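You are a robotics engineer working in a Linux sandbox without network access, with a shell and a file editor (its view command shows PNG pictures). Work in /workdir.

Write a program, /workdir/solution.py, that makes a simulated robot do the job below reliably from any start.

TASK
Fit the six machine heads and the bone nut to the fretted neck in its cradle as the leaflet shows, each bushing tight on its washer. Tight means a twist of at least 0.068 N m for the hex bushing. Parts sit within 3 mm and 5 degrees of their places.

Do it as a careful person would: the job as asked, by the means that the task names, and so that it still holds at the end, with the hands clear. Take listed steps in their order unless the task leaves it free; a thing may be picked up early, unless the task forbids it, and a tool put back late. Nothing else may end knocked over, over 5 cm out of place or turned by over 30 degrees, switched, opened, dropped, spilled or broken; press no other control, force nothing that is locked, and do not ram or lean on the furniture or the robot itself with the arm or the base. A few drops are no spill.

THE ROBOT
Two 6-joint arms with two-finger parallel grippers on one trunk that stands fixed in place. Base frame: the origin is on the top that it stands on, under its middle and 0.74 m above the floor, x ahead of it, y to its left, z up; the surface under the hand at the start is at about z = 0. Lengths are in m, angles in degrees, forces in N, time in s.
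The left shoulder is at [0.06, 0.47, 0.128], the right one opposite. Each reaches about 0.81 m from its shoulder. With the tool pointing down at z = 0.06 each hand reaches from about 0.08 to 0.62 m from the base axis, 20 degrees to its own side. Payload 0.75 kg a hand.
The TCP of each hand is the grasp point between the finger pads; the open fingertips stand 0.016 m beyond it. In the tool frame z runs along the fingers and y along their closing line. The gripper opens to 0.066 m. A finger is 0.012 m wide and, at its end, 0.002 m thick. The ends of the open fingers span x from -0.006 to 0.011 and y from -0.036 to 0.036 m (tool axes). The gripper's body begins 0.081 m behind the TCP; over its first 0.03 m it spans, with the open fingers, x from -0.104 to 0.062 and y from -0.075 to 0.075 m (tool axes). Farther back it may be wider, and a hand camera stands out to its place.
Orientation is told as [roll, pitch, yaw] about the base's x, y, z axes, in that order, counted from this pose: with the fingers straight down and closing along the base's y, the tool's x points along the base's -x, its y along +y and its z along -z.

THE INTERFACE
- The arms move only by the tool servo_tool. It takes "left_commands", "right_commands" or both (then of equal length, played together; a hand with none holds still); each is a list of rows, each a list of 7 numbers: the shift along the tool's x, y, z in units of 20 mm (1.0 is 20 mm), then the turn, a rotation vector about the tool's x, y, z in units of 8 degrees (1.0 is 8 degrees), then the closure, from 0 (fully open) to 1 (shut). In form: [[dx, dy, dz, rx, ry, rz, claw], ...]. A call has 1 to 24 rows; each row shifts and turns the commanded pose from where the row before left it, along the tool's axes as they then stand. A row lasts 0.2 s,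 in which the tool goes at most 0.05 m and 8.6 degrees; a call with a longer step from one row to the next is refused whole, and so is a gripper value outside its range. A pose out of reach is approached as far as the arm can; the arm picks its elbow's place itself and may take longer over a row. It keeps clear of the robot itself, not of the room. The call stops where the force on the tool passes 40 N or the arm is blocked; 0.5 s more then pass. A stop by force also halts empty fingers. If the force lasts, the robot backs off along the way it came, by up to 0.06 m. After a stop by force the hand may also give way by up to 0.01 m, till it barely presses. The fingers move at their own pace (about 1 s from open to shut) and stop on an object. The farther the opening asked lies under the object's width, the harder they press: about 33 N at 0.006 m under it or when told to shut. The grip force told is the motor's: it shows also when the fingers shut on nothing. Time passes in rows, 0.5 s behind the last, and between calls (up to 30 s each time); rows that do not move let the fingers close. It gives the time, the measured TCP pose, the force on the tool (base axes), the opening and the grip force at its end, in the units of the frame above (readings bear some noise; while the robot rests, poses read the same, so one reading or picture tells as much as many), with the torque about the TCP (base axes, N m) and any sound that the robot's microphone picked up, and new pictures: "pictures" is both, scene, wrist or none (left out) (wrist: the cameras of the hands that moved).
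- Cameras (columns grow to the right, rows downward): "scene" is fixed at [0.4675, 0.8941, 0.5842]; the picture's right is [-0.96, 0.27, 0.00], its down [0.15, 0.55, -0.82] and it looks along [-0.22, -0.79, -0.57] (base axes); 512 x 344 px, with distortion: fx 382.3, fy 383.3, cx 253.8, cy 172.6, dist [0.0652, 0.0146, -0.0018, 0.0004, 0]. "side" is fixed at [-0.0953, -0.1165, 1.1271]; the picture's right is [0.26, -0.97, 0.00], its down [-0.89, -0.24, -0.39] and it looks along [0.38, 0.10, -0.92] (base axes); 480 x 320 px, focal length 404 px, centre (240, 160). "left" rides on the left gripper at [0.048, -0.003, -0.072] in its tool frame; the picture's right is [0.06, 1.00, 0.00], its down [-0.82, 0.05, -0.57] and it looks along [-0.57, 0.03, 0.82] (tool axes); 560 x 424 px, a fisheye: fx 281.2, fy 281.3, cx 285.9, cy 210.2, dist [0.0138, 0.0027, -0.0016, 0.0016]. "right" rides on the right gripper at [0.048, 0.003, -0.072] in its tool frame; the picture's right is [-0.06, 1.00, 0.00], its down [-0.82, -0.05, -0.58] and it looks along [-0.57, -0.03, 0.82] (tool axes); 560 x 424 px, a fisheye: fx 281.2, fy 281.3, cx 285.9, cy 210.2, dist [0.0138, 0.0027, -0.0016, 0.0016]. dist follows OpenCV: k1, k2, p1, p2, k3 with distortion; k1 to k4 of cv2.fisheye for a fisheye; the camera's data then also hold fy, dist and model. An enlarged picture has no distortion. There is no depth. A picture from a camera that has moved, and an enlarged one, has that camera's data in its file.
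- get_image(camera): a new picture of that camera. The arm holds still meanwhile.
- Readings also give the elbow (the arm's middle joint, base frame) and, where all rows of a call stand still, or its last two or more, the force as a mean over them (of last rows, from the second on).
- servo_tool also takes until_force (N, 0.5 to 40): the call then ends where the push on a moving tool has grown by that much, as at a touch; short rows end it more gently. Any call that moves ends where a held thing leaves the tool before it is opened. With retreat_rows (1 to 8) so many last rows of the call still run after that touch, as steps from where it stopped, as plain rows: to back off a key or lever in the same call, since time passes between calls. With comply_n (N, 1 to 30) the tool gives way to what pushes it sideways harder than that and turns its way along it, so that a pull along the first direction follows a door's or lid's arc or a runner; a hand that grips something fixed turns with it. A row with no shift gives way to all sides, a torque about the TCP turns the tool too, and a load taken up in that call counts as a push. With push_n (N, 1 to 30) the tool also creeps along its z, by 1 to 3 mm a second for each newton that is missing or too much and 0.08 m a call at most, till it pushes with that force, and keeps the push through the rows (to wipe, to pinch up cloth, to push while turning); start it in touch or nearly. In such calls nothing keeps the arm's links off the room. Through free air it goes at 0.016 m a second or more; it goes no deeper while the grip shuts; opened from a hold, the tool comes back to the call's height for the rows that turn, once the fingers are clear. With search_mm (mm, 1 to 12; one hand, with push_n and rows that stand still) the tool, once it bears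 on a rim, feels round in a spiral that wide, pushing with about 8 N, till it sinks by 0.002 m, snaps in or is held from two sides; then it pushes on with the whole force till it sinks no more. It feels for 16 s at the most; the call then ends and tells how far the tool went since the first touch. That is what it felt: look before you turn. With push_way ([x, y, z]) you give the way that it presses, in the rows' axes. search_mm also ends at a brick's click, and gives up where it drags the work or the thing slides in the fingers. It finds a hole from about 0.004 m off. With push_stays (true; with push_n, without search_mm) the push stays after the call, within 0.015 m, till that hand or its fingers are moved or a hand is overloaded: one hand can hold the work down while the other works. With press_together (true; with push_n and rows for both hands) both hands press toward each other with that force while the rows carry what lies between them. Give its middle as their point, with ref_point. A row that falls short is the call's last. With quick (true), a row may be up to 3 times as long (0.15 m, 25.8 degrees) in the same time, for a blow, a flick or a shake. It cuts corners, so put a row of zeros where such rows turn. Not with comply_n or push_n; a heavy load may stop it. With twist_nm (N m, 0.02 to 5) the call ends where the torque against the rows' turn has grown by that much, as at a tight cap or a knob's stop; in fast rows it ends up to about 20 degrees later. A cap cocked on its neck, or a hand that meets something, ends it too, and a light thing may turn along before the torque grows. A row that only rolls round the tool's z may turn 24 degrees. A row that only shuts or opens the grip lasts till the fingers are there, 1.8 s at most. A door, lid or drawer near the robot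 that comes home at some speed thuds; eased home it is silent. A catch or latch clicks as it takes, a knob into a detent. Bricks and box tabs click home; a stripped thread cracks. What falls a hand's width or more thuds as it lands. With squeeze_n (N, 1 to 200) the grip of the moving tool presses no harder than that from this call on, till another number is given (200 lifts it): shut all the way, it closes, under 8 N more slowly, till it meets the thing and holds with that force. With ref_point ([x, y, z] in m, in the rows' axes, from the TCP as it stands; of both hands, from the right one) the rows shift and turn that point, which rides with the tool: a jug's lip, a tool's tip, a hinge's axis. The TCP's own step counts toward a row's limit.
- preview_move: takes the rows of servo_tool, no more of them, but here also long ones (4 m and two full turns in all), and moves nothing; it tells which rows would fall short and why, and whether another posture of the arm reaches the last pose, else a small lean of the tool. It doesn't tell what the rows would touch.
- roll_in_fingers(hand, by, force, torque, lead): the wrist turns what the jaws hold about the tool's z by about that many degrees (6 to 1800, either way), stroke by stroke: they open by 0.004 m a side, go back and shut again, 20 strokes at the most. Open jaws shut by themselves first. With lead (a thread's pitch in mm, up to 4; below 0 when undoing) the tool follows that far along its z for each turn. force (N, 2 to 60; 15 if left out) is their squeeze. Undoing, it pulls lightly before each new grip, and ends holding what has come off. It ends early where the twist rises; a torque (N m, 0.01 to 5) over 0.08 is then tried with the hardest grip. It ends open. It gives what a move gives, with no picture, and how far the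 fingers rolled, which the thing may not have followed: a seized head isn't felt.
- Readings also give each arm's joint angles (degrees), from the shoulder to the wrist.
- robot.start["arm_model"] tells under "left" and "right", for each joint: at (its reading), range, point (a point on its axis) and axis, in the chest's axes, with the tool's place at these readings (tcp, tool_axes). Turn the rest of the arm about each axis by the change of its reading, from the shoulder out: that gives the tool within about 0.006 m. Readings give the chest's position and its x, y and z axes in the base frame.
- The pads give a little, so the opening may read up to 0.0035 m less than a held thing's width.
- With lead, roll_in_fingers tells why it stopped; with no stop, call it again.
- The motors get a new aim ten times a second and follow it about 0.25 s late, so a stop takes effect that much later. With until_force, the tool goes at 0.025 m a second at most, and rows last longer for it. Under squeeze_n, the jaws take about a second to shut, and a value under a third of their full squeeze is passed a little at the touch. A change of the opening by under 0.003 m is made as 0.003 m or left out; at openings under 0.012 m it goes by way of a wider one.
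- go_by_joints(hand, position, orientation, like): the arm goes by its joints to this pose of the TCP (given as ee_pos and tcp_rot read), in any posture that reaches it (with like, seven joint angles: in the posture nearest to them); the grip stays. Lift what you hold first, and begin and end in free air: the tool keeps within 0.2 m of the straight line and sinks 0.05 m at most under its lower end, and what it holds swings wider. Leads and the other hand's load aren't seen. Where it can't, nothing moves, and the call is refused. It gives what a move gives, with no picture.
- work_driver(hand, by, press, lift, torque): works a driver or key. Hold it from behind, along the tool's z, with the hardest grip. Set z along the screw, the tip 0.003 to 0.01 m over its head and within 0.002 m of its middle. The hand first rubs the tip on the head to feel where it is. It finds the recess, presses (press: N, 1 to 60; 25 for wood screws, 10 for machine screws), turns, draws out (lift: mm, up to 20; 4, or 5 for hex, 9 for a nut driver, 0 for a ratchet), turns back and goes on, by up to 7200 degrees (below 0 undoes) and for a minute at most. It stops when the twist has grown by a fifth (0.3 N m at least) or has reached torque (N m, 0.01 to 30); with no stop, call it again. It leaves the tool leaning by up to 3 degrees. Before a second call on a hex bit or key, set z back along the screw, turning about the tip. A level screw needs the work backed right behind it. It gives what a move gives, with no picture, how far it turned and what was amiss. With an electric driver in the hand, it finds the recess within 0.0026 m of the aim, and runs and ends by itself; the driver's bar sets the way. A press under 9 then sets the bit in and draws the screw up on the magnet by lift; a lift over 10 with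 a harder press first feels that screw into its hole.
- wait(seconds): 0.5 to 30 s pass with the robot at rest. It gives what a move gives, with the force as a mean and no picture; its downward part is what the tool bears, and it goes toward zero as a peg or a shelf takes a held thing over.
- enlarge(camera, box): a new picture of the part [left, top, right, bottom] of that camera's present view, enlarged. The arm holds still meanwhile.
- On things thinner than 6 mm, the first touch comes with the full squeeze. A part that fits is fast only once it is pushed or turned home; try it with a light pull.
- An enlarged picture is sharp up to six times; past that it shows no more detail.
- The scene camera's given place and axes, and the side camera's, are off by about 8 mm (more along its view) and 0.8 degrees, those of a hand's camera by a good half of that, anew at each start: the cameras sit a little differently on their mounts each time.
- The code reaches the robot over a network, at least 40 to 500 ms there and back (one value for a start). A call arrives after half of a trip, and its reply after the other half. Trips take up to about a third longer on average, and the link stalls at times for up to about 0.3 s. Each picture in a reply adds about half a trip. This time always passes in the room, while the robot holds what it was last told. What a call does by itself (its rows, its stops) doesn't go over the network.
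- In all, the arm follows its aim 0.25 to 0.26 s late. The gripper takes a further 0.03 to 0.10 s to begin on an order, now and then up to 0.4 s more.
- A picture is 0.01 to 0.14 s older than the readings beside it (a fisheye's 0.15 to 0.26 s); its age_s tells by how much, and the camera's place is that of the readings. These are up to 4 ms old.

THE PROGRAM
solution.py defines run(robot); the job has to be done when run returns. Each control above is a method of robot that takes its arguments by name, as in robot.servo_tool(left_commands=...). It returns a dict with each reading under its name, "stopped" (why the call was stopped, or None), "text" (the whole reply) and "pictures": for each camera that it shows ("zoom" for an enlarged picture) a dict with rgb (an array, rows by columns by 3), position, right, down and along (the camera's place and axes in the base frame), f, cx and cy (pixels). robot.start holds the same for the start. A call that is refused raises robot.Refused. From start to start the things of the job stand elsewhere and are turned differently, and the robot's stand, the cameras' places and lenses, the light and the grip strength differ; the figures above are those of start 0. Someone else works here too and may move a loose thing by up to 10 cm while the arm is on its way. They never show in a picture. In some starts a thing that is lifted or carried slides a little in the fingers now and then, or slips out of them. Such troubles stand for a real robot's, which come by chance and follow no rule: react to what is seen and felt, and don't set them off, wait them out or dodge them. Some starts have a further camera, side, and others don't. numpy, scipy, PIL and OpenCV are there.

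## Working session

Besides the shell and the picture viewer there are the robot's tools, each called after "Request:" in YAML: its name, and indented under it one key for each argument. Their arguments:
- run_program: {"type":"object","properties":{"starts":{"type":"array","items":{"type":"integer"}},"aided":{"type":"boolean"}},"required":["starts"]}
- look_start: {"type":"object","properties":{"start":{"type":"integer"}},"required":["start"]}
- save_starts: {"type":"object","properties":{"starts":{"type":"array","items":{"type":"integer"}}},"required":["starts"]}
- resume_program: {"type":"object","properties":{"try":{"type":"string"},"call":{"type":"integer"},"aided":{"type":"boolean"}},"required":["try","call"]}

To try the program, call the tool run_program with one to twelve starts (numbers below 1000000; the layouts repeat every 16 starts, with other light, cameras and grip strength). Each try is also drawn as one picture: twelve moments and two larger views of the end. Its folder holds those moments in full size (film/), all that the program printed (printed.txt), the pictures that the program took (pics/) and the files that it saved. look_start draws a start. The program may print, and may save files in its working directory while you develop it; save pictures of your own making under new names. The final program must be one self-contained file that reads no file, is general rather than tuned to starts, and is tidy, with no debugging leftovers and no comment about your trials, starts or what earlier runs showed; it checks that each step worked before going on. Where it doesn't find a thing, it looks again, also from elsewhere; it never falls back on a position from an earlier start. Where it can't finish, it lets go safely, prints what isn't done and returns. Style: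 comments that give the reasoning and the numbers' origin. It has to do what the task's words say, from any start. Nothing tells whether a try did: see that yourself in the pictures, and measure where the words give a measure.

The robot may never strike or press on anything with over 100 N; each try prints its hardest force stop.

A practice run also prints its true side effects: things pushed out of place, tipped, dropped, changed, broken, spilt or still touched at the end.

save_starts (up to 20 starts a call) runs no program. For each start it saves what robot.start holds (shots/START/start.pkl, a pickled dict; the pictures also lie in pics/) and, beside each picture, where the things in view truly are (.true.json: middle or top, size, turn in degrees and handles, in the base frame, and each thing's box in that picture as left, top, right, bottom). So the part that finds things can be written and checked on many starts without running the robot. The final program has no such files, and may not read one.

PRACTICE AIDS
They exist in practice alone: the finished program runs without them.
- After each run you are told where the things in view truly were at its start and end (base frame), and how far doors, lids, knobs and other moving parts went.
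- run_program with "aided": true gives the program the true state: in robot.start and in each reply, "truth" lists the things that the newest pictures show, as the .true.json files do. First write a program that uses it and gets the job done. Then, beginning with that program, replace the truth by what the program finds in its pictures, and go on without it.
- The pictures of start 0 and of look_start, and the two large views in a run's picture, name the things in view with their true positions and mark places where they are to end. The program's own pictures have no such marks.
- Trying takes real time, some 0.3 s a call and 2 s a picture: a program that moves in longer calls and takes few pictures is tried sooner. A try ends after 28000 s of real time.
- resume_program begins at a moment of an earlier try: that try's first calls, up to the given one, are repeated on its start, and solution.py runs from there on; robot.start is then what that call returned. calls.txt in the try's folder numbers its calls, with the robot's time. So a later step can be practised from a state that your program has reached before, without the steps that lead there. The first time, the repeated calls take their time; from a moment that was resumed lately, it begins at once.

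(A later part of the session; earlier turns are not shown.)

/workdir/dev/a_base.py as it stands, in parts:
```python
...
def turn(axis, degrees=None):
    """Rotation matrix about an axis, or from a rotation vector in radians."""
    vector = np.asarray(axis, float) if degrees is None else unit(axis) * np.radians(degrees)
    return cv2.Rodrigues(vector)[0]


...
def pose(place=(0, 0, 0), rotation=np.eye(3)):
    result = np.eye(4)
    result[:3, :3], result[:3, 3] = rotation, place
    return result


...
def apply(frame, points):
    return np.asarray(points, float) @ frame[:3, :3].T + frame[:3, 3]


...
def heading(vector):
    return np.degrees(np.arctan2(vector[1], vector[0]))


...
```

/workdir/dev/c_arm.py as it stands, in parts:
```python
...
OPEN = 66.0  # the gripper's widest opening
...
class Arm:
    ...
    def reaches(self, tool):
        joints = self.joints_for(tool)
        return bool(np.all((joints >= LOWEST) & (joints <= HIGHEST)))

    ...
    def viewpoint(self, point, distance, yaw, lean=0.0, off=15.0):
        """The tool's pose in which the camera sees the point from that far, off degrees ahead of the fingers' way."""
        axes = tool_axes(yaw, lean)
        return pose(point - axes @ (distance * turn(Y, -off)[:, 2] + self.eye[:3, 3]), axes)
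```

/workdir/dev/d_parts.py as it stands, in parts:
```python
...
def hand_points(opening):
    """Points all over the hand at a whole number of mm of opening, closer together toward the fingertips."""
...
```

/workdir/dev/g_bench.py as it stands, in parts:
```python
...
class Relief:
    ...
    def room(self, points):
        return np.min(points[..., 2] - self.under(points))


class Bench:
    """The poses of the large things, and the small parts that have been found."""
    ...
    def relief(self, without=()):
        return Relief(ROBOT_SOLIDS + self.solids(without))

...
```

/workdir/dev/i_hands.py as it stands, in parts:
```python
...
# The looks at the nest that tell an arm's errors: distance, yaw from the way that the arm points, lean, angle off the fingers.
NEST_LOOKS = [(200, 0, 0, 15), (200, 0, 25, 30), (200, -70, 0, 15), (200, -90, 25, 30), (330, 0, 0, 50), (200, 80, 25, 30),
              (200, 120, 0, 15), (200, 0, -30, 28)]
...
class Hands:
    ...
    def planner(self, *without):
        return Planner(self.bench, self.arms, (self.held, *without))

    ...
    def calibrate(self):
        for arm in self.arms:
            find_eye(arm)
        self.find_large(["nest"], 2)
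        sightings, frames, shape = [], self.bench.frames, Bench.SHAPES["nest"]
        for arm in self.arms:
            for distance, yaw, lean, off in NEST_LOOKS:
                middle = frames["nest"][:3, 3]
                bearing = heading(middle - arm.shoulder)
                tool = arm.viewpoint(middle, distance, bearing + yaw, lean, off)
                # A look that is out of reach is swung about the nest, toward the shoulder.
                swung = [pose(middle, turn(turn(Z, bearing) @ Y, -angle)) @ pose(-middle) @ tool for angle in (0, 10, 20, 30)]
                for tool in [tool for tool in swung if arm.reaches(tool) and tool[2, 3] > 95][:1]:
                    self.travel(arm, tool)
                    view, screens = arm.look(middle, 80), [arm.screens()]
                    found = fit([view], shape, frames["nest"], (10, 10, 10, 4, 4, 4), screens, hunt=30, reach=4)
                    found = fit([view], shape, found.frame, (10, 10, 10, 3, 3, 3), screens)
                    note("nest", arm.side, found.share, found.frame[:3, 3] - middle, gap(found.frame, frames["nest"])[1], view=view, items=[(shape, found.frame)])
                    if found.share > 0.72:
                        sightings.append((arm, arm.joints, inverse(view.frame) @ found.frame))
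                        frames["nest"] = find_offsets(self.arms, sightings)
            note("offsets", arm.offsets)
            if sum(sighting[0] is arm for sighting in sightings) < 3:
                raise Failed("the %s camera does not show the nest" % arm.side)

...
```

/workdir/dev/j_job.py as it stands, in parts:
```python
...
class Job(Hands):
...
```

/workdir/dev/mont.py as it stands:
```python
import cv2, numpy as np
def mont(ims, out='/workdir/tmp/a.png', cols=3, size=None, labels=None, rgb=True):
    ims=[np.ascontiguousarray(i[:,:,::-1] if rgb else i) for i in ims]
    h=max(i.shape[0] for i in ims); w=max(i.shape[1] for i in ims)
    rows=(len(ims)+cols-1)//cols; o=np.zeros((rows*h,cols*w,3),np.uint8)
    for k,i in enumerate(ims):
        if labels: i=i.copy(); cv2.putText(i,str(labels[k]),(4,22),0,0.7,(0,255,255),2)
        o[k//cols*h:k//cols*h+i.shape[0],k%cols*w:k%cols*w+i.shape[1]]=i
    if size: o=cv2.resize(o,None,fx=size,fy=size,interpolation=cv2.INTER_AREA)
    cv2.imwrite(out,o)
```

```bash
cd /workdir; cat dev/j_job.py dev/y_note.py; cat tmp/few.py tmp/full.py mk.sh from.sh
```

```text
# ---------------------------------------------------------------- the job

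POCKET_DEPTH = 5.0
NECK_SEAT = pose(Z * (11 - POCKET_DEPTH))  # the headstock lies on the 11 mm housings
POST_TOP = 29.0  # over the neck's back, as are the following heights
WASHER_TOP = HEADSTOCK_TOP + 1.5
BUSHING_START = 21.7  # the hex's underside when the thread, of 1 mm pitch, just meets the head's
NECK = Kind("neck", 1, Shape(neck_solids()) + neck_shape(), None, (0, 0, 0), (0, -260, 14), [
    Grip((0, y, 23), side * X, -Z, 11, 46.5, abs(y + 268) / 15) for y in (-268, -280, -250) for side in (-1, 1)])
POST_TOPS = sum((Shape().stack([circle(radius, height, post) for radius, height in (
    (3, 16), (3, 21.9), (2.25, 24), (3, 26), (3, 27.6), (2, POST_TOP))], drawn=[5]) for post in POSTS), Shape())
SCREWING = np.array([2.0, 0, TIP])  # near the wrist's axis, yet so far onto the pads that they span a flat of the hex


def is_tight(twists):
    """The torque reads with a spread of 0.03 N m, so the mean of three readings has to reach twice the 0.068 N m asked."""
    return len(twists) >= 3 and np.mean(twists[-3:]) > 0.14


class Job(Hands):
    def survey(self):
        self.calibrate()
        self.bench.find_wall(*self.find_large(["neck", "strip", "leaflet"], 5))
        self.bench.parts += [Part(WASHER, self.bench.frames["strip"] @ pose(peg)) for peg in PEGS]
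        self.find_parts(LOOSE)

    def attempt(self, step, *arguments):
        for _ in range(4):
            try:
                return step(*arguments)
            except Mishap as mishap:
                note("MISHAP", mishap)
                reason = mishap
                self.recover()
        raise Failed(reason)

    def loose(self, kind):
        """A part of this kind that is still to be fitted."""
        if self.held:
            return self.held
        if self.bench.lacks(kind):
            self.find_parts([kind], self.last_seen)
        for part in self.bench.parts:
            if part.kind is kind and not part.fitted:
                return part
        raise Failed("a %s is not in sight" % kind.name)

    def see_large(self, arm, name, spot=(0, 0, 0), radius=70, slack=(3, 3, 3, 0.7, 0.7, 0.7), shape=None, without=()):
        frame = self.bench.frames[name]
        found = self.see(arm, shape or Bench.SHAPES[name], frame, slack, apply(frame, spot), radius, [name, *without], hunt=8)
        if found.share < 0.6:
            raise Mishap("the %s is not where it was" % name)
        return found.frame

    def see_nest(self, arm):
        return self.see_large(arm, "nest")

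    def see_neck(self, arm, spot, radius=65, shape=Bench.SHAPES["neck"] + POST_TOPS, slack=(3, 3, 3, 0.7, 0.7, 0.7)):
        """The pose of the neck on the heads, whose posts stand within 0.3 mm of the middle of its holes."""
        return self.see_large(arm, "neck", spot, radius, slack, shape, [part for part in self.bench.parts if part.kind is HEAD])

    def insert(self, arm, see_work, seat, foot, depth, wide, enough):
        """Lowers the held part into a seat on the work, whose rim its foot meets depth mm before it is home.

        The hand lands up to 1 mm off by chance, so a part that stays on the rim is lifted and tried again.
        """
        for attempt in range(6):
            self.see_held(arm)
            goal = see_work(arm) @ seat
            if not np.isfinite(self.fitness([shifted(goal, Z * 1.5)])[0]):
                raise Mishap("a %s has shifted in the fingers" % self.held.kind.name)
            tool, point = goal @ self.hold, apply(inverse(self.hold), foot)
            self.descend(arm, arm.over(tool, point, depth), point, wide, 1.3, 2.7)
            if self.sink(arm, point, apply(goal, foot), depth) > enough:
                return goal
            self.rise(arm, 14)
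        raise Mishap("a %s does not go into its place" % self.held.kind.name)

    def fetch(self, part, work, seats, height):
        """Takes a part and holds it that high over the one of the seats on the work that suits the arms best."""
        frame = self.bench.frames[work]
        arm, goal = self.bring(part, [frame @ seat for seat in seats])
        self.travel(arm, shifted(goal @ self.hold, Z * height))
        return arm, inverse(frame) @ goal

    def press(self, spot, force):
        """Presses on a spot of the neck with shut fingers, and tells which arm did it."""
        planner = self.planner()
        tools = [self.bench.frames["neck"] @ pose(spot, tool_axes(yaw, lean)) @ pose([-PAD, 0, -TIP])
                 for yaw in (0, 90, 180, 270) for lean in (0, 15, 30)]
        arm, tool = min(itertools.product(self.arms, tools), key=lambda way: planner.cost(way[0], shifted(way[1], Z * 5), 0) + way[1][2, 2])
        self.travel(arm, shifted(tool, Z * HOVER), 20)
        tool = self.see_neck(arm, spot, shape=Bench.SHAPES["neck"], slack=(3, 3, 5, 0.7, 0.7, 0.7)) @ inverse(self.bench.frames["neck"]) @ tool
        arm.set_opening(0)
        self.descend(arm, shifted(tool, Z * 3), np.array([PAD, 0, TIP]), 0.7, 1.2)
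        self.check(arm, arm.push(force))
        note("pressed", apply(arm.tool, [PAD, 0, TIP]) - apply(tool, [PAD, 0, TIP]), arm.force)
        self.rise(arm)
        arm.set_opening(OPEN)
        return arm

    def fit_head(self, post):
        part = self.loose(HEAD)
        arm, seat = self.fetch(part, "nest", [pose(post - Z * POCKET_DEPTH, turn(Z, 0 if post[0] > 0 else 180))], POCKET_DEPTH + 14)
        goal = self.insert(arm, self.see_nest, seat, (0, 0, 0), POCKET_DEPTH, 0.4, 2.5)
        self.release(arm)
        part.frame = goal
        self.see_part(arm, part, (2, 2, 2, 5, 5, 5), 4)
        off = inverse(self.see_nest(arm) @ seat) @ part.frame
        note("SEATED head", off[:3, 3], np.degrees(turn_vector(off[:3, :3])))
        if np.linalg.norm(off[:2, 3]) > 2.5 or off[2, 3] > 3.2 or gap(off, pose())[1] > 7:
            raise Mishap("a machine head does not sit in its pocket")
        part.frame, part.fitted = self.bench.frames["nest"] @ seat, True

    def fit_neck(self):
        """The right hand carries the neck by its middle, and the left camera guides its holes onto the posts."""
        frames, watcher, arm = self.bench.frames, self.left, self.right
        planner, goal = self.planner("neck"), frames["nest"] @ NECK_SEAT
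        grip = NECK.grips[np.argmin((planner.costs(NECK, frames["neck"]) + planner.costs(NECK, goal))[1])]
        self.travel(watcher, watcher.viewpoint(apply(goal, [0, 0, 30]), 230, -75, 15, 15), OPEN)
        self.travel(arm, shifted(frames["neck"] @ grip.hold, Z * 40), grip.gape + 4, alone=False)
        goal = self.see_nest(watcher) @ NECK_SEAT
        lying = self.see_large(watcher, "neck", (0, -10, 14), 95)
        neck = Part(NECK, self.see_large(arm, "neck", grip.spot, 50, (3, 3, 3, 0.5, 0.5, 1)))
        self.close_on(arm, neck, grip)
        drift = lying @ inverse(neck.frame)  # from the right arm's reckoning to the left camera's

        def watch():
            frames["neck"] = drift @ arm.tool @ inverse(self.hold)
            frames["neck"] = self.see_large(watcher, "neck", (0, -10, 14), 95, (6, 6, 10, 2, 2, 2))
            self.hold = inverse(frames["neck"]) @ drift @ arm.tool
            off = inverse(goal) @ frames["neck"]
            note("neck off", off[:3, 3], np.degrees(turn_vector(off[:3, :3])), arm.force)
            return np.linalg.norm(apply(off, POSTS)[:, :2] - np.array(POSTS)[:, :2], axis=1).max(), gap(off, pose())[1]

        def move(frame, height):
            self.check(arm, arm.follow([inverse(drift) @ shifted(frame, Z * height) @ self.hold], step=12))
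            return watch()

        for frame, height in ((lying, 25), (lying, 80), (goal, 50), (goal, 42)):
            move(frame, height)
        for tries in range(8):
            miss, angle = move(goal, 35 + 3 * (tries % 2))
            if miss > 1.3:
                self.check(arm, arm.settle(inverse(self.hold)[:3, 3], apply(inverse(drift) @ goal, Z * 34), 0.7, 2, tries=4))
                miss, angle = watch()
            if miss < 1.3 + 0.1 * tries and angle < 1 + 0.1 * tries:
                break
        else:
            raise Mishap("the neck's holes do not come over the posts")
        for height in (28, 20, 12, 5, -1):
            if move(goal, height)[0] > 1.3 and height > 10:
                self.check(arm, arm.settle(inverse(self.hold)[:3, 3], apply(inverse(drift) @ goal, Z * height), 0.8, 4, tries=2))
        self.release(arm)
        frames["neck"] = goal

    def seat_neck(self):
        """The holes are only 0.3 mm wider than the heads' collars, so the neck may hang on them till it is pressed."""
        arm = self.press((0, 20, HEADSTOCK_TOP), 10)
        self.travel(arm, arm.viewpoint(apply(self.bench.frames["neck"], Z * HEADSTOCK_TOP), 170, -60, 25, 20))
        neck, posts = (self.see_neck(arm, Z * HEADSTOCK_TOP, shape=shape, slack=(3, 3, 5, 0.7, 0.7, 0.7)) for shape in (Bench.SHAPES["neck"], POST_TOPS))
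        off = inverse(posts) @ neck
        note("SEATED neck", off[:3, 3], np.degrees(turn_vector(off[:3, :3])), "from nest", (inverse(self.bench.frames["neck"]) @ neck)[:3, 3])
        if off[2, 3] > 2:
            raise Mishap("the neck does not lie on the heads")

    def see_on_post(self, arm, part, post, heights, play):
        """Sets the pose of a part that sits on a post at about one of the heights; gives its pose on the neck, if it shows."""
        neck = self.see_neck(arm, post + Z * HEADSTOCK_TOP)
        view = arm.look(apply(neck, post + Z * (np.mean(heights) + 1)), 14)
        screens = arm.screens() + (POST_TOPS + Shape(neck_solids()[:1])).moved(neck).solids * (part.kind is BUSHING) + POST_TOPS.moved(neck).solids
        found = max((fit([view], part.kind.shape, neck @ pose(post + Z * height, turn(Z, yaw)), (play, play, 1, 2, 2, 15), [screens])
                     for height in heights for yaw in ((0, 20, 40) if part.kind is BUSHING else (0,))), key=lambda one: one.share)
        off = inverse(neck) @ found.frame
        note("ON POST", part.kind.name, found.share, off[:3, 3] - post, np.degrees(turn_vector(off[:3, :3])), view=view, items=[(part.kind.shape, found.frame)], screens=screens)
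        if found.share < 0.6:
            raise Mishap("a %s does not show on its post" % part.kind.name)
        part.frame = found.frame
        return off

    def put_over_post(self, part, post, height, foot, step):
        """Threads a part onto a post, down to a height at which the fingers still clear the headstock, and lets it slide on."""
        depth = POST_TOP - height - foot
        arm, seat = self.fetch(part, "neck", [pose(post + Z * height, turn(Z, yaw)) for yaw in range(0, 360, step)], depth + 12)
        self.insert(arm, lambda arm: self.see_neck(arm, post + Z * HEADSTOCK_TOP), seat, (0, 0, foot), depth, 0.4, 4.0)
        self.release(arm)
        return arm

    def fit_washer(self, post):
        part = self.loose(WASHER)
        arm = self.put_over_post(part, post, HEADSTOCK_TOP + 4.5, 0, 30)
        self.see_on_post(arm, part, post, [HEADSTOCK_TOP], 1.0)
        part.fitted = True

    def fit_bushing(self, post):
        part = self.loose(BUSHING)
        arm = self.put_over_post(part, post, 27, -8.45, 15)
        self.see_on_post(arm, part, post, [BUSHING_START, BUSHING_START + 2], 0.3)
        part.fitted = True
        return part

    def run_down(self, arm, part, height):
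        """Screws a bushing on in strokes of the wrist, and tells whether it came tight."""
        seat, flats = part.frame[:3, 3] - Z * (height - WASHER_TOP), heading(part.frame[:3, 0])
        for stroke in range(int((height - WASHER_TOP) * 360 / 300) + 3):
            back = wrap(heading(arm.tool[:3, 0]) - flats, 60)
            self.check(arm, arm.roll(back - 60 * np.floor((arm.joints[5] + back - LOWEST[5]) / 60)))
            tips = seat + Z * max(1.2, height - WASHER_TOP - 1.5)
            if stroke:
                self.check(arm, arm.settle(SCREWING, tips, 0.8, 0.6, tries=5))
            else:
                self.descend(arm, shifted(arm.tool, tips - apply(arm.tool, SCREWING)), SCREWING, 0.8, 0.6)
            arm.set_opening(0)
            before, twists, at = arm.joints[5], [], apply(arm.tool, SCREWING) - tips
            stop = arm.roll(HIGHEST[5] - before, twist_nm=0.06)
            note("stroke", arm.joints[5] - before, arm.opening, arm.twist(), arm.force, at, apply(arm.tool, SCREWING) - tips)
            while stop and "torque" in stop and len(twists) < 14 and arm.joints[5] < HIGHEST[5] and not is_tight(twists):
                self.check(arm, arm.roll(3))
                twists.append(arm.twist())
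                note("  twist", twists[-1], arm.opening)
            height, flats, gripped = height - (arm.joints[5] - before) / 360, heading(arm.tool[:3, 0]), 8 < arm.opening < 10.2
            arm.set_opening(22)
            if is_tight(twists) or not gripped:
                break
        self.rise(arm, 14)
        return is_tight(twists)

    def tighten(self, part, post):
        arm, tight = self.left, False
        axes = self.bench.frames["neck"][:3, :3] @ tool_axes(heading(part.frame[:3, 3] - arm.shoulder))
        for _ in range(5):
            self.travel(arm, pose(part.frame[:3, 3] + Z * (TIP + 16), axes), 22, [part])
            height = self.see_on_post(arm, part, post, np.arange(WASHER_TOP, 29, 2), 0.3)[2, 3]
            if tight and height < WASHER_TOP + 1:
                return
            tight = self.run_down(arm, part, height)
        raise Mishap("a bushing does not come tight")

    def fit_nut(self):
        part, depth = self.loose(NUT), FRETBOARD_TOP - SLOT[2]
        arm, seat = self.fetch(part, "neck", [pose(SLOT, turn(Z, yaw)) for yaw in (0, 180)], depth + 12)
        goal = self.insert(arm, lambda arm: self.see_neck(arm, SLOT, 45), seat, (0, 0, 0), depth, 0.3, 2.0)
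        self.release(arm)
        part.frame = goal
        self.see_part(arm, part, (2, 2, 2, 5, 5, 5), 4)
        off = inverse(self.see_neck(arm, SLOT, 45) @ seat) @ part.frame
        note("SEATED nut", off[:3, 3], np.degrees(turn_vector(off[:3, :3])))
        part.fitted = True
        arm = self.press(SLOT + Z * 10, 10)
        self.see_part(arm, part, (2, 2, 2, 5, 5, 5), 4)
        off = inverse(self.see_neck(arm, SLOT, 45) @ seat) @ part.frame
        note("SEATED nut", off[:3, 3], np.degrees(turn_vector(off[:3, :3])))

    def assemble(self, done=0):
        if done < 1:
            self.survey()
            checkpoint(self, "survey")
        if done < 2:
            for post in POSTS:
                self.attempt(self.fit_head, post)
            checkpoint(self, "heads")
        if done < 3:
            self.attempt(self.fit_neck)
            self.attempt(self.seat_neck)
            checkpoint(self, "neck")
        if done < 4:
            for post in POSTS[:DEV.get('few', 6)]:
                self.attempt(self.fit_washer, post)
            checkpoint(self, "washers")
        if done < 5:
            for post in POSTS[:DEV.get('few', 6)]:
                self.attempt(self.tighten, self.attempt(self.fit_bushing, post), post)
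            checkpoint(self, "bushings")
        self.attempt(self.fit_nut)
        for arm in self.arms:
            self.travel(arm, PARKED[arm.side], OPEN, alone=False)
        print("done")


import pickle, time
np.set_printoptions(precision=2, suppress=True, linewidth=200)
DEV = {"n": 0, "calls": 0, "t": 0.0}


def note(*words, view=None, items=(), screens=()):
    words = " ".join("%.2f" % w if isinstance(w, (float, np.floating)) else str(w) for w in words)
    tag = ""
    if view is not None:
        DEV["n"] += 1
        tag = " #%d" % DEV["n"]
        im = view.rgb.copy()
        for k, (shape, frame) in enumerate(items):
            for p in Trace(view, shape, frame, screens, 6.0).pixels:
                cv2.circle(im, tuple(np.round(p * 16).astype(int).tolist()), 12, [(255, 0, 0), (0, 80, 255), (255, 0, 255)][k % 3], -1, cv2.LINE_AA, 4)
        cv2.imwrite("n%03d.jpg" % DEV["n"], im[:, :, ::-1])
        with open("views.pkl", "ab") as f:
            pickle.dump((DEV["n"], {**view.__dict__, "rgb": cv2.imencode(".jpg", view.rgb, [1, 97])[1], "blurred": {}, "sloped": {}}, [frame for _, frame in items], [(s.low, s.high) for s in screens]), f)
    with open("log.txt", "a") as f:
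        f.write("[%d %.0f] %s%s\n" % (DEV["calls"], DEV["t"], words, tag))


class Counted:
    def __init__(self, robot):
        self.robot = robot

    def __getattr__(self, name):
        thing = getattr(self.robot, name)
        if name in ("start", "Refused"):
            return thing

        def call(**k):
            DEV["calls"] += 1
            reply = thing(**k)
            DEV["t"] = reply.get("t", DEV["t"])
            with open("replies.pkl", "ab") as f:
                pickle.dump((DEV["calls"], name, k, {a: b for a, b in reply.items() if a not in ("pictures", "text")}, [(a.aim, a.sides) for a in DEV.get("arms", [])]), f)
            if reply.get("truth"):
                DEV["truth"] = reply["truth"]
            if reply.get("stopped"):
                note("STOPPED", name, reply["stopped"])
            for line in reply["text"].split("\n"):
                if "sound" in line.lower() or "hear" in line.lower():
                    note("SOUND", line[:200])
            return reply
        return call


def checkpoint(job, name):
    arms = [{k: v for k, v in arm.__dict__.items() if k not in ("robot", "reply", "lens")} for arm in job.arms]
    for arm, d in zip(job.arms, arms):
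        d["lens"] = {**arm.lens.__dict__, "rgb": None, "blurred": {}, "sloped": {}}
    parts = [{**p.__dict__, "kind": p.kind.name} for p in job.bench.parts]
    extra = {k: v for k, v in job.__dict__.items() if k not in ("robot", "bench", "left", "right", "arms", "held", "grip", "holder", "stop")}
    pickle.dump((arms, job.bench.frames, parts, extra), open("cp_%s.pkl" % name, "wb"))
    note("CHECKPOINT", name)


def restore(robot, data):
    arms, frames, parts, extra = pickle.loads(data)
    job = Job.__new__(Job)
    job.robot, job.bench, job.held, job.arms = robot, Bench(), None, []
    job.holder = job.last_seen = job.stop = None
    job.__dict__.update(extra)
    for d in arms:
        arm = Arm.__new__(Arm)
        arm.__dict__.update(d)
        arm.robot, arm.lens = robot, View.__new__(View)
        arm.lens.__dict__.update(d["lens"])
        job.arms.append(arm)
        before = arm.joints
        arm.note(robot.start)
        if np.abs(before - arm.joints).max() > 1:
            arm.aim, arm.sides, arm.claw = arm.joints.copy(), np.zeros(6), max(0.0, 1 - arm.opening / OPEN)
    job.left, job.right = job.arms
    job.bench.frames = frames
    kinds = {k.name: k for k in (HEAD, BUSHING, NUT, WASHER)}
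    for d in parts:
        part = Part(None, None)
        part.__dict__.update({**d, "kind": kinds[d["kind"]]})
        job.bench.parts.append(part)
    return job


def run(robot):
    job = Job(Counted(robot)); DEV['arms'] = job.arms; DEV['few'] = 1
    try:
        job.assemble()
    except (Failed, Mishap) as e: note('FAILED', e); print(e)


def run(robot):
    job = Job(Counted(robot)); DEV['arms'] = job.arms
    try:
        job.assemble()
    except (Failed, Mishap) as e: note('FAILED', e); print(e)
#!/bin/bash
cd /workdir; cat dev/[a-y]_*.py $1 > solution.py; python3 -c "import ast;ast.parse(open('solution.py').read())"
#!/bin/bash
# from.sh RUN CHECKPOINT
cd /workdir; case $2 in survey) n=1;; heads) n=2;; neck) n=3;; washers) n=4;; bushings) n=5;; esac
sed "s/DONE/$n/" tmp/from.py > tmp/_from.py; ./res.sh $1 $2 tmp/_from.py
```

```bash
cd /workdir; cat dev/dbg.py; cat tmp/plan.py; tail -8 runs/025_start2/log.txt; tail -8 runs/025_start14/log.txt; ls runs/025_start2 shots | head -60
```

```text
import sys, pickle, glob, time
sys.path.insert(0,'/workdir/dev')
from mont import mont
import numpy as np
np.set_printoptions(precision=2, suppress=True, linewidth=170)
for _f in sorted(glob.glob('/workdir/dev/[a-y]_*.py')): exec(compile(open(_f).read(), _f, 'exec'))
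def draw(view, items, screens=(), zoom=1, im=None):
    im = cv2.resize(view.rgb, None, fx=zoom, fy=zoom, interpolation=cv2.INTER_CUBIC) if im is None else im
    for k,(shape, frame) in enumerate(items):
        t = Trace(view, shape, frame, screens, 5.0/zoom)
        for p in t.pixels: cv2.circle(im, tuple(np.round(((p+0.5)*zoom-0.5)*16).astype(int)), 10, [(255,0,0),(0,80,255),(255,0,255)][k%3], -1, cv2.LINE_AA, 4)
    return im
def rectify(view, frame, x0, x1, y0, y1, z, res=8, grid=10):
    xs=np.arange(x0,x1,1/res); ys=np.arange(y1,y0,-1/res)
    P=np.stack([*np.meshgrid(xs,ys),np.full((len(ys),len(xs)),float(z))],-1)
    px=view.project(apply(frame,P)).astype(np.float32)
    im=cv2.remap(view.rgb,px[...,0],px[...,1],cv2.INTER_CUBIC)
    if grid:
        for x in np.arange(np.ceil(x0/grid)*grid,x1,grid):
            for y in np.arange(np.ceil(y0/grid)*grid,y1,grid): cv2.circle(im,(int(round((x-x0)*res)),int(round((y1-y)*res))),1,(255,0,0),-1)
            cv2.putText(im,'%g'%x,(int((x-x0)*res)-8,12),0,0.4,(255,255,0))
        for y in np.arange(np.ceil(y0/grid)*grid,y1,grid): cv2.putText(im,'%g'%y,(0,int((y1-y)*res)+4),0,0.4,(255,255,0))
    return im
def measure(views, frames, make, g, free, screens=None, rounds=(6,4,3,3), verbose=True):
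    """joint fit of geometry g (dict) and one pose per view"""
    from scipy.optimize import least_squares
    g=dict(g); frames=list(frames); screens=screens or [[]]*len(views)
    for w in rounds:
        sh=make(g); rows=[]; rhs=[]; nv=len(views)
        for k,(v,f) in enumerate(zip(views,frames)):
            t=Trace(v,sh,f,screens[k],4.0); t.search(max(6,1.5*w)); m,wt=t.misses(f,0.37*w)
            wt=np.sqrt(wt)
            eye=apply(inverse(f),v.frame[:3,3])
            def pairs(s): return np.vstack(s.lines+[np.stack([so.low,so.high],1) for so in s.solids])
            pa=pairs(sh); d=pa[:,1]-pa[:,0]; u=np.clip(np.einsum('nmk,mk->nm',t.points[:,None]-pa[None,:,0],d)/((d*d).sum(1)+1e-12),0,1)
            idx=np.argmin(np.linalg.norm(pa[None,:,0]+u[...,None]*d[None]-t.points[:,None],axis=2),1); u=u[np.arange(len(idx)),idx][:,None]
            R=t.rates(f,f[:3,3]); J=np.zeros((len(m),len(free)+6*nv)); J[:,len(free)+6*k:len(free)+6*k+6]=R
            for j,n in enumerate(free):
                pb=pairs(make({**g,n:g[n]+0.01}))-pa
                J[:,j]=np.sum(((pb[idx,0]*(1-u)+pb[idx,1]*u)@f[:3,:3].T)*R[:,:3],1)/0.01
            rows.append(J*wt[:,None]); rhs.append(m*wt)
        J=np.vstack(rows); r=np.concatenate(rhs); H=J.T@J+np.diag([1.]*len(free)+[0.01,0.01,0.01,10,10,10]*nv)
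        s=-np.linalg.solve(H,J.T@r); sd=np.sqrt(np.diag(np.linalg.inv(H)))
        for j,n in enumerate(free): g[n]+=s[j]
        for k in range(nv):
            d=s[len(free)+6*k:][:6]; frames[k]=pose(frames[k][:3,3]+d[:3],turn(d[3:])@frames[k][:3,:3])
    if verbose: print(' '.join('%s=%.2f(%.2f)'%(n,g[n],sd[j]) for j,n in enumerate(free)),'rms %.2f'%np.sqrt((r**2).mean()))
    return g,frames
def unpack(d):
    v=View.__new__(View); v.__dict__.update(d); v.blurred={}; v.sloped={}; return v
def loadviews(run):
    V={}
    with open(glob.glob('/workdir/runs/'+run)[0]+'/views.pkl','rb') as f:
        while True:
            try: n,d,fr,sc=pickle.load(f)
            except EOFError: return V
            d['rgb']=cv2.imdecode(d['rgb'],1); V[n]=(unpack(d),fr,[Solid(*s) for s in sc])
def replies(run):
    out=[]
    with open(glob.glob('/workdir/runs/'+run)[0]+'/replies.pkl','rb') as f:
        while True:
            try: out.append(pickle.load(f))
            except EOFError: return out
def offline(run,name,call=None,rrun=None):
    class Fake: pass
    r=Fake(); R=[x for x in replies(rrun or run) if 'left_ee_pos' in x[3] and (call is None or x[0]<=call)]; r.start=R[-1][3]
    global note
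    note=lambda *a,**k: print(*a)
    return restore(r,open(glob.glob('/workdir/runs/'+run)[0]+'/cp_%s.pkl'%name,'rb').read())
exec(open('/workdir/dev/dbg.py').read())
def note(*a,**k): print('  ',*[round(x,2) if isinstance(x,float) else x for x in a])
print([(k.name,len(k.grips),len(k.rests)) for k in (HEAD,BUSHING,NUT,WASHER)],len(hand_points(20)))
class Rb: pass
for s in (0,1,4,7,9):
    r=Rb(); r.start=pickle.load(open(f'shots/{s}/start.pkl','rb')); job=Job(r)
    fr,parts,_=pickle.load(open(f'runs/011_start{s}/bench.pkl','rb')); K={k.name:k for k in LOOSE}
    job.bench.frames=fr; job.bench.parts=[Part(K[n],f) for n,f in parts]; print(s,fr['nest'][:3,3])
    t0=time.time()
    for p,post in zip([p for p in job.bench.parts if p.kind is HEAD],POSTS):
        g=fr['nest']@pose(post-Z*5.4,turn(Z,0 if post[0]>0 else 180)); arm,grip,goal=job.planner(p).move(p,[g]); 
        pl=job.planner(p); w=pl.way(arm,shifted(p.frame@grip.hold,Z*25),hand_points(14)); p.frame=g
    fr['neck']=fr['nest']@pose((0,0,5.6))
    for p,post in zip([p for p in job.bench.parts if p.kind is BUSHING],POSTS):
        G=[fr['neck']@pose(post+Z*21,turn(Z,a)) for a in range(0,360,15)]
        try: arm,grip,goal=job.planner(p).move(p,G); T=p.frame@grip.hold; print('      lean',np.degrees(np.arcsin(T[2,[0,1]])),'bite',3-2*grip.cost,'place',np.degrees(np.arcsin((goal@grip.hold)[2,[0,1]])),goal[:3,3])
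        except Mishap as e: print(e,p.frame[:3,3])
        p.frame=G[0]
    print(time.time()-t0)
[9 12] lookout #2
[9 12] large nest 0.57 0.82 [298.98  51.82  30.28] -2.37 [(52, 0.82)]
[11 15] nest left 0.95 [ 1.43  3.62 -4.21] 1.06 #3
[13 17] nest left 0.89 [-2.25 -1.7   0.89] 1.19 #4
[15 21] nest left 0.94 [-0.26 -0.71  0.77] 0.88 #5
[17 24] nest left 0.85 [0.99 0.21 2.52] 0.89 #6
[19 28] nest left 0.89 [-0.22 -0.19  1.06] 0.05 #7
[19 28] FAILED there is no free way for the left hand
[9 13] large nest 0.70 0.82 [288.73  47.73  22.5 ] 1.12 [(48, 0.82)]
[11 16] nest left 0.93 [ 2.68 -1.79  5.58] 2.92 #3
[13 18] nest left 0.88 [-1.28 -0.16  0.14] 0.45 #4
[15 22] nest left 0.93 [-0.67 -0.61  0.46] 0.96 #5
[17 25] nest left 0.85 [ 0.52 -0.16  2.06] 0.91 #6
[19 30] nest left 0.89 [0.58 0.34 0.63] 0.08 #7
[21 34] nest left 0.79 [0.58 0.05 0.41] 0.64 #8
[21 34] FAILED there is no free way for the left hand
runs/025_start2:
calls.txt
film
film.png
log.txt
n001.jpg
n002.jpg
n003.jpg
n004.jpg
n005.jpg
n006.jpg
n007.jpg
pics
printed.txt
replies.pkl
solution.py
views.pkl

shots:
0
1
10
11
12
13
14
15
2
3
4
5
6
7
8
9
```

```bash
cd /workdir; cat > tmp/t1.py <<'E'
exec(open('/workdir/dev/dbg.py').read())
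def note(*a,**k): pass
class Rb: pass
r=Rb(); r.start=pickle.load(open('shots/2/start.pkl','rb')); job=Job(r)
job.bench.frames['nest']=pose([299,52,27],turn(Z,-2))
middle=job.bench.frames['nest'][:3,3]
pl=job.planner()
for arm in job.arms:
  for distance, yaw, lean, off in NEST_LOOKS:
    bearing = heading(middle - arm.shoulder)
    tool = arm.viewpoint(middle, distance, bearing + yaw, lean, off)
    swung = [pose(middle, turn(turn(Z, bearing) @ Y, -angle)) @ pose(-middle) @ tool for angle in (0, 10, 20, 30)]
    for tool in [tool for tool in swung if arm.reaches(tool) and tool[2, 3] > 95][:1]:
        P=apply(tool,hand_points(66))
        print(arm.side,distance,yaw,lean,off,tool[:3,3],'room',pl.wide.room(P),pl.tight.room(P),'min r',np.hypot(*P[:,:2].T).min())
E
python3 tmp/t1.py
```

```text
left 200 0 0 15 [299.39  56.89 148.33] room 105.34424182643045 105.34424182643045 min r 216.95937334089905
left 200 0 25 30 [256.61 131.69  96.76] room 65.97916689548794 78.5694619006869 min r 208.1481302152202
left 200 -70 0 15 [303.73  53.3  148.33] room 105.34424182643045 105.34424182643045 min r 209.89158469581432
left 200 -90 25 30 [378.69  94.39  96.76] room 65.97916689548794 68.79857688509 min r 323.66255961623335
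left 330 0 0 50 [199.59 231.4  167.27] room 151.27898776517478 151.27898776517478 min r 217.68793339179047
left 200 80 25 30 [213.16  24.09  96.76] room -593.5671437897602 -593.5671437897602 min r 67.49913164448043
left 200 120 0 15 [294.57  49.89 148.33] room 105.34424182643045 105.34424182643045 min r 214.13826011401196
left 200 0 -30 28 [297.64  59.95 141.22] room 98.7625638987688 98.7625638987688 min r 224.17562998420507
right 200 0 0 15 [290.91  28.29 145.44] room 101.1731192576398 101.1731192576398 min r 195.47708562312036
right 200 0 25 30 [263.82 -30.88  96.46] room 64.2691610241596 64.2691610241596 min r 172.77938722163987
right 200 -70 0 15 [286.11  30.76 145.48] room 96.6083881771309 96.6083881771309 min r 210.40169874260565
right 330 0 0 50 [ 215.96 -135.45  166.9 ] room 130.90337174095467 136.91337174095466 min r 172.8030268399801
right 200 80 25 30 [374.51   2.97  96.46] room 65.67886601896063 67.08857101376167 min r 307.1348127583704
right 200 120 0 15 [293.95  35.72 146.85] room 98.82884321976465 98.82884321976465 min r 175.19076356586822
right 200 0 -30 28 [282.09   9.03 131.37] room 88.38297911618209 88.38297911618209 min r 193.6927980508523
```

View /workdir/start0/pics/000_scene.png

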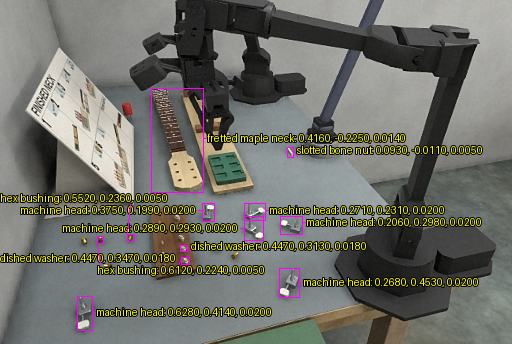

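```bash
cd /workdir; python3 - <<'E'
import re
p='dev/i_hands.py'; s=open(p).read()
s=s.replace("(330, 0, 0, 50), (200, 80, 25, 30),","(330, 0, 0, 50), (200, 55, 25, 30),")
s=s.replace("""        sightings, frames, shape = [], self.bench.frames, Bench.SHAPES["nest"]
""","""        sightings, frames, shape, relief = [], self.bench.frames, Bench.SHAPES["nest"], self.planner().wide
""")
s=s.replace("""                for tool in [tool for tool in swung if arm.reaches(tool) and tool[2, 3] > 95][:1]:""",
"""                for tool in [tool for tool in swung if arm.reaches(tool) and relief.room(apply(tool, hand_points(OPEN))) > 50][:1]:""")
open(p,'w').write(s)
E
./mk.sh tmp/few.py
```

```text
(no output)
```

Request:
run_program:
  starts: [2,3,5,6,14,15]

```text
start 2: the program ran to its end; ended at 636 s after 500 calls; force stops 0; side effects: none; picture: runs/026_start2/film.png
truly, at the start (base frame, m): fretted maple neck middle [0.411, -0.222, 0.014], turned -89.0 degrees; slotted bone nut middle [0.281, 0.234, 0.005], turned -89.0 degrees; machine head middle [0.289, 0.284, 0.02], turned 36.0 degrees; dished washer middle [0.436, 0.399, 0.018], turned -82.0 degrees; machine head middle [0.264, 0.417, 0.02], turned 148.0 degrees; dished washer middle [0.441, 0.365, 0.018], turned -82.0 degrees; machine head middle [0.206, 0.201, 0.02], turned 24.0 degrees; dished washer middle [0.446, 0.332, 0.018], turned -82.0 degrees; machine head middle [0.602, 0.393, 0.02], turned 40.0 degrees; dished washer middle [0.451, 0.298, 0.018], turned -82.0 degrees; machine head middle [0.586, 0.17, 0.02], turned -106.0 degrees; dished washer middle [0.456, 0.264, 0.018], turned -82.0 degrees; machine head middle [0.577, 0.248, 0.02], turned 134.0 degrees; dished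 washer middle [0.46, 0.231, 0.018], turned -82.0 degrees; hex bushing middle [0.559, 0.379, 0.005], turned -36.0 degrees; hex bushing middle [0.517, 0.121, 0.005], turned 93.0 degrees
truly, at the end (base frame, m): fretted maple neck middle [0.298, -0.198, 0.047], turned -90.0 degrees; slotted bone nut middle [0.299, -0.052, 0.061], turned -90.0 degrees; machine head middle [0.264, 0.009, 0.042], turned 87.0 degrees; dished washer middle [0.435, 0.399, 0.018], turned -82.0 degrees; machine head middle [0.33, 0.046, 0.042], turned -90.0 degrees; dished washer middle [0.44, 0.365, 0.018], turned -82.0 degrees; machine head middle [0.264, 0.089, 0.042], turned 90.0 degrees; dished washer middle [0.445, 0.331, 0.018], turned -82.0 degrees; machine head middle [0.33, 0.086, 0.042], turned -90.0 degrees; dished washer middle [0.449, 0.298, 0.018], turned -82.0 degrees; machine head middle [0.33, 0.006, 0.042], turned -90.0 degrees; dished washer middle [0.454, 0.264, 0.018], turned -82.0 degrees; machine head middle [0.264, 0.049, 0.042], turned 90.0 degrees; hex bushing middle [0.559, 0.379, 0.005], turned -36.0 degrees; hex bushing middle [0.517, 0.121, 0.005], turned 93.0 degrees; hex bushing middle [0.277, 0.007, 0.047], turned -68.0 degrees
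done

start 3: the program ran to its end; ended at 861 s after 552 calls; force stops 0; side effects: none; picture: runs/026_start3/film.png
truly, at the start (base frame, m): fretted maple neck middle [0.406, -0.261, 0.014], turned -90.0 degrees; slotted bone nut middle [0.448, 0.128, 0.005], turned -90.0 degrees; machine head middle [0.322, 0.205, 0.02], turned -32.0 degrees; dished washer middle [0.457, 0.355, 0.018], turned -90.0 degrees; machine head middle [0.606, 0.221, 0.02], turned -120.0 degrees; dished washer middle [0.457, 0.321, 0.018], turned -90.0 degrees; machine head middle [0.164, 0.313, 0.02], turned 38.0 degrees; dished washer middle [0.457, 0.287, 0.018], turned -90.0 degrees; machine head middle [0.59, 0.347, 0.02], turned 96.0 degrees; dished washer middle [0.457, 0.253, 0.018], turned -90.0 degrees; machine head middle [0.445, 0.432, 0.02], turned 99.0 degrees; dished washer middle [0.457, 0.219, 0.018], turned -90.0 degrees; machine head middle [0.291, 0.392, 0.02], turned -172.0 degrees; dished washer middle [0.457, 0.185, 0.018], turned -90.0 degrees; hex bushing middle [0.681, 0.378, 0.005], turned -98.0 degrees; hex bushing middle [0.347, 0.317, 0.005], turned 159.0 degrees
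truly, at the end (base frame, m): fretted maple neck middle [0.297, -0.198, 0.047], turned -90.0 degrees; slotted bone nut middle [0.298, -0.052, 0.061], turned 90.0 degrees; machine head middle [0.264, 0.009, 0.042], turned 86.0 degrees; dished washer middle [0.457, 0.355, 0.018], turned -90.0 degrees; machine head middle [0.264, 0.049, 0.042], turned 90.0 degrees; dished washer middle [0.457, 0.321, 0.018], turned -90.0 degrees; machine head middle [0.264, 0.089, 0.042], turned 90.0 degrees; dished washer middle [0.457, 0.287, 0.018], turned -90.0 degrees; machine head middle [0.33, 0.086, 0.042], turned -90.0 degrees; machine head middle [0.33, 0.046, 0.042], turned -90.0 degrees; machine head middle [0.33, 0.006, 0.042], turned -91.0 degrees; hex bushing middle [0.681, 0.378, 0.005], turned -98.0 degrees; hex bushing middle [0.277, 0.007, 0.047], turned 165.0 degrees; hex bushing middle [0.221, 0.364, 0.005], turned 133.0 degrees; hex bushing middle [0.606, 0.288, 0.005], turned 62.0 degrees; hex bushing middle [0.226, 0.273, 0.005], turned -74.0 degrees
done

start 5: the program ran to its end; ended at 1178 s after 913 calls; force stops 0; side effects: none; picture: runs/026_start5/film.png
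truly, at the start (base frame, m): fretted maple neck middle [0.42, -0.253, 0.014], turned -92.0 degrees; slotted bone nut middle [0.476, 0.12, 0.005], turned -28.0 degrees; machine head middle [0.279, 0.281, 0.02], turned 42.0 degrees; dished washer middle [0.48, 0.372, 0.018], turned -88.0 degrees; machine head middle [0.354, 0.195, 0.02], turned 43.0 degrees; machine head middle [0.125, 0.24, 0.02], turned 95.0 degrees; machine head middle [0.299, 0.199, 0.02], turned 7.0 degrees; machine head middle [0.226, 0.2, 0.02], turned 113.0 degrees; machine head middle [0.372, 0.304, 0.02], turned -99.0 degrees; hex bushing middle [0.517, 0.089, 0.005], turned 54.0 degrees; hex bushing middle [0.441, 0.287, 0.005], turned 67.0 degrees; hex bushing middle [0.506, 0.494, 0.005], turned 103.0 degrees; hex bushing middle [0.643, 0.204, 0.005], turned -46.0 degrees; hex bushing middle [0.707, 0.187, 0.005], turned 25.0 degrees; hex bushing middle [0.591, 0.173, 0.005], turned 137.0 degrees; neck cradle middle [0.297, -0.195, 0.023], turned -90.0 degrees
truly, at the end (base frame, m): fretted maple neck middle [0.297, -0.198, 0.047], turned -90.0 degrees; slotted bone nut middle [0.326, 0.331, 0.005], turned 91.0 degrees; machine head middle [0.33, 0.046, 0.042], turned -90.0 degrees; dished washer middle [0.48, 0.372, 0.018], turned -88.0 degrees; machine head middle [0.264, 0.01, 0.042], turned 88.0 degrees; dished washer middle [0.481, 0.338, 0.018], turned -88.0 degrees; machine head middle [0.264, 0.089, 0.042], turned 90.0 degrees; dished washer middle [0.482, 0.304, 0.018], turned -88.0 degrees; machine head middle [0.329, 0.086, 0.042], turned -90.0 degrees; dished washer middle [0.483, 0.271, 0.018], turned -88.0 degrees; machine head middle [0.264, 0.049, 0.042], turned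 90.0 degrees; dished washer middle [0.484, 0.237, 0.018], turned -88.0 degrees; machine head middle [0.33, 0.006, 0.042], turned -90.0 degrees; hex bushing middle [0.441, 0.287, 0.005], turned 67.0 degrees; hex bushing middle [0.506, 0.494, 0.005], turned 103.0 degrees; hex bushing middle [0.643, 0.204, 0.005], turned -46.0 degrees
no grip on a nut suits its place

start 6: the program ran to its end; ended at 541 s after 406 calls; force stops 0; side effects: none; picture: runs/026_start6/film.png
truly, at the start (base frame, m): fretted maple neck middle [0.369, -0.194, 0.014], turned -89.0 degrees; slotted bone nut middle [0.451, -0.01, 0.005], turned -33.0 degrees; machine head middle [0.096, 0.302, 0.02], turned 76.0 degrees; dished washer middle [0.406, 0.347, 0.018], turned -93.0 degrees; machine head middle [0.091, 0.12, 0.02], turned -149.0 degrees; dished washer middle [0.405, 0.313, 0.018], turned -93.0 degrees; machine head middle [0.118, 0.19, 0.02], turned 41.0 degrees; dished washer middle [0.403, 0.279, 0.018], turned -93.0 degrees; machine head middle [0.33, 0.384, 0.02], turned -22.0 degrees; dished washer middle [0.402, 0.245, 0.018], turned -93.0 degrees; machine head middle [0.614, 0.335, 0.02], turned -98.0 degrees; dished washer middle [0.4, 0.211, 0.018], turned -93.0 degrees; machine head middle [0.246, 0.32, 0.02], turned 24.0 degrees; dished washer middle [0.398, 0.177, 0.018], turned -93.0 degrees; hex bushing middle [0.577, 0.25, 0.005], turned 74.0 degrees; hex bushing middle [0.503, 0.231, 0.005], turned 47.0 degrees
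truly, at the end (base frame, m): fretted maple neck middle [0.247, -0.202, 0.051], turned -90.0 degrees; slotted bone nut middle [0.451, -0.01, 0.005], turned -33.0 degrees; machine head middle [0.28, 0.085, 0.042], turned -90.0 degrees; dished washer middle [0.406, 0.347, 0.018], turned -93.0 degrees; machine head middle [0.28, 0.005, 0.042], turned -90.0 degrees; dished washer middle [0.405, 0.313, 0.018], turned -93.0 degrees; machine head middle [0.28, 0.045, 0.042], turned -90.0 degrees; dished washer middle [0.403, 0.279, 0.018], turned -93.0 degrees; machine head middle [0.214, 0.008, 0.042], turned 90.0 degrees; dished washer middle [0.402, 0.245, 0.018], turned -93.0 degrees; machine head middle [0.214, 0.088, 0.042], turned 90.0 degrees; dished washer middle [0.4, 0.211, 0.018], turned -93.0 degrees; machine head middle [0.214, 0.048, 0.042], turned 89.0 degrees; dished washer middle [0.398, 0.177, 0.018], turned -93.0 degrees; hex bushing middle [0.577, 0.25, 0.005], turned 74.0 degrees; hex bushing middle [0.503, 0.231, 0.005], turned 47.0 degrees
the neck is not where it was

start 14: the program ran to its end; ended at 467 s after 374 calls; force stops 0; side effects: tn bush2 is still touched; picture: runs/026_start14/film.png
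truly, at the start (base frame, m): fretted maple neck middle [0.43, -0.219, 0.014], turned -89.0 degrees; slotted bone nut middle [0.336, 0.275, 0.005], turned 2.0 degrees; machine head middle [0.451, 0.478, 0.02], turned -68.0 degrees; dished washer middle [0.457, 0.355, 0.018], turned -90.0 degrees; machine head middle [0.228, 0.338, 0.02], turned -86.0 degrees; dished washer middle [0.457, 0.321, 0.018], turned -90.0 degrees; machine head middle [0.396, 0.196, 0.02], turned 1.0 degrees; dished washer middle [0.457, 0.287, 0.018], turned -90.0 degrees; machine head middle [0.253, 0.463, 0.02], turned -16.0 degrees; dished washer middle [0.457, 0.253, 0.018], turned -90.0 degrees; machine head middle [0.323, 0.191, 0.02], turned -149.0 degrees; machine head middle [0.375, 0.423, 0.02], turned -122.0 degrees; dished washer middle [0.457, 0.185, 0.018], turned -90.0 degrees; hex bushing middle [0.575, 0.29, 0.005], turned -177.0 degrees; hex bushing middle [0.563, 0.401, 0.005], turned -150.0 degrees; hex bushing middle [0.454, 0.411, 0.005], turned -124.0 degrees
truly, at the end (base frame, m): fretted maple neck middle [0.298, -0.199, 0.047], turned -90.0 degrees; slotted bone nut middle [0.336, 0.275, 0.005], turned 2.0 degrees; machine head middle [0.33, 0.086, 0.042], turned -90.0 degrees; dished washer middle [0.457, 0.355, 0.018], turned -90.0 degrees; machine head middle [0.33, 0.046, 0.042], turned -90.0 degrees; dished washer middle [0.457, 0.321, 0.018], turned -90.0 degrees; machine head middle [0.33, 0.006, 0.042], turned -90.0 degrees; dished washer middle [0.456, 0.287, 0.018], turned -90.0 degrees; machine head middle [0.264, 0.089, 0.042], turned 89.0 degrees; dished washer middle [0.456, 0.253, 0.018], turned -90.0 degrees; machine head middle [0.264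, 0.009, 0.042], turned 89.0 degrees; machine head middle [0.264, 0.049, 0.042], turned 89.0 degrees; dished washer middle [0.278, 0.008, 0.048], turned -157.0 degrees; hex bushing middle [0.575, 0.29, 0.005], turned -177.0 degrees; hex bushing middle [0.563, 0.401, 0.005], turned -150.0 degrees; hex bushing middle [0.282, 0.007, 0.099], turned -149.0 degrees
the bushing does not show in the fingers

start 15: the program ran to its end; ended at 446 s after 345 calls; force stops 0; side effects: none; picture: runs/026_start15/film.png
truly, at the start (base frame, m): fretted maple neck middle [0.358, -0.188, 0.014], turned -90.0 degrees; slotted bone nut middle [0.588, 0.231, 0.005], turned 21.0 degrees; machine head middle [0.298, 0.408, 0.02], turned 32.0 degrees; dished washer middle [0.407, 0.405, 0.018], turned -90.0 degrees; machine head middle [0.199, 0.242, 0.02], turned 156.0 degrees; dished washer middle [0.407, 0.371, 0.018], turned -90.0 degrees; machine head middle [0.342, 0.47, 0.02], turned 86.0 degrees; dished washer middle [0.407, 0.337, 0.018], turned -90.0 degrees; machine head middle [0.298, 0.331, 0.02], turned 160.0 degrees; dished washer middle [0.407, 0.303, 0.018], turned -90.0 degrees; machine head middle [0.581, 0.292, 0.02], turned 132.0 degrees; dished washer middle [0.407, 0.269, 0.018], turned -90.0 degrees; machine head middle [0.136, 0.356, 0.02], turned -127.0 degrees; dished washer middle [0.407, 0.235, 0.018], turned -90.0 degrees; hex bushing middle [0.602, 0.372, 0.005], turned -13.0 degrees; hex bushing middle [0.152, 0.122, 0.005], turned 141.0 degrees
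truly, at the end (base frame, m): fretted maple neck middle [0.249, -0.15, 0.051], turned -90.0 degrees; slotted bone nut middle [0.588, 0.231, 0.005], turned 21.0 degrees; machine head middle [0.28, 0.055, 0.042], turned -90.0 degrees; dished washer middle [0.407, 0.405, 0.018], turned -90.0 degrees; machine head middle [0.281, 0.095, 0.042], turned -89.0 degrees; dished washer middle [0.407, 0.371, 0.018], turned -90.0 degrees; machine head middle [0.214, 0.058, 0.042], turned 90.0 degrees; dished washer middle [0.407, 0.337, 0.018], turned -90.0 degrees; machine head middle [0.281, 0.135, 0.042], turned -89.0 degrees; dished washer middle [0.407, 0.303, 0.018], turned -90.0 degrees; machine head middle [0.215, 0.138, 0.042], turned 90.0 degrees; dished washer middle [0.407, 0.269, 0.018], turned -90.0 degrees; machine head middle [0.215, 0.098, 0.042], turned 90.0 degrees; dished washer middle [0.407, 0.235, 0.018], turned -90.0 degrees; hex bushing middle [0.602, 0.372, 0.005], turned -13.0 degrees; hex bushing middle [0.152, 0.122, 0.005], turned 141.0 degrees
the neck does not lie on the heads
```

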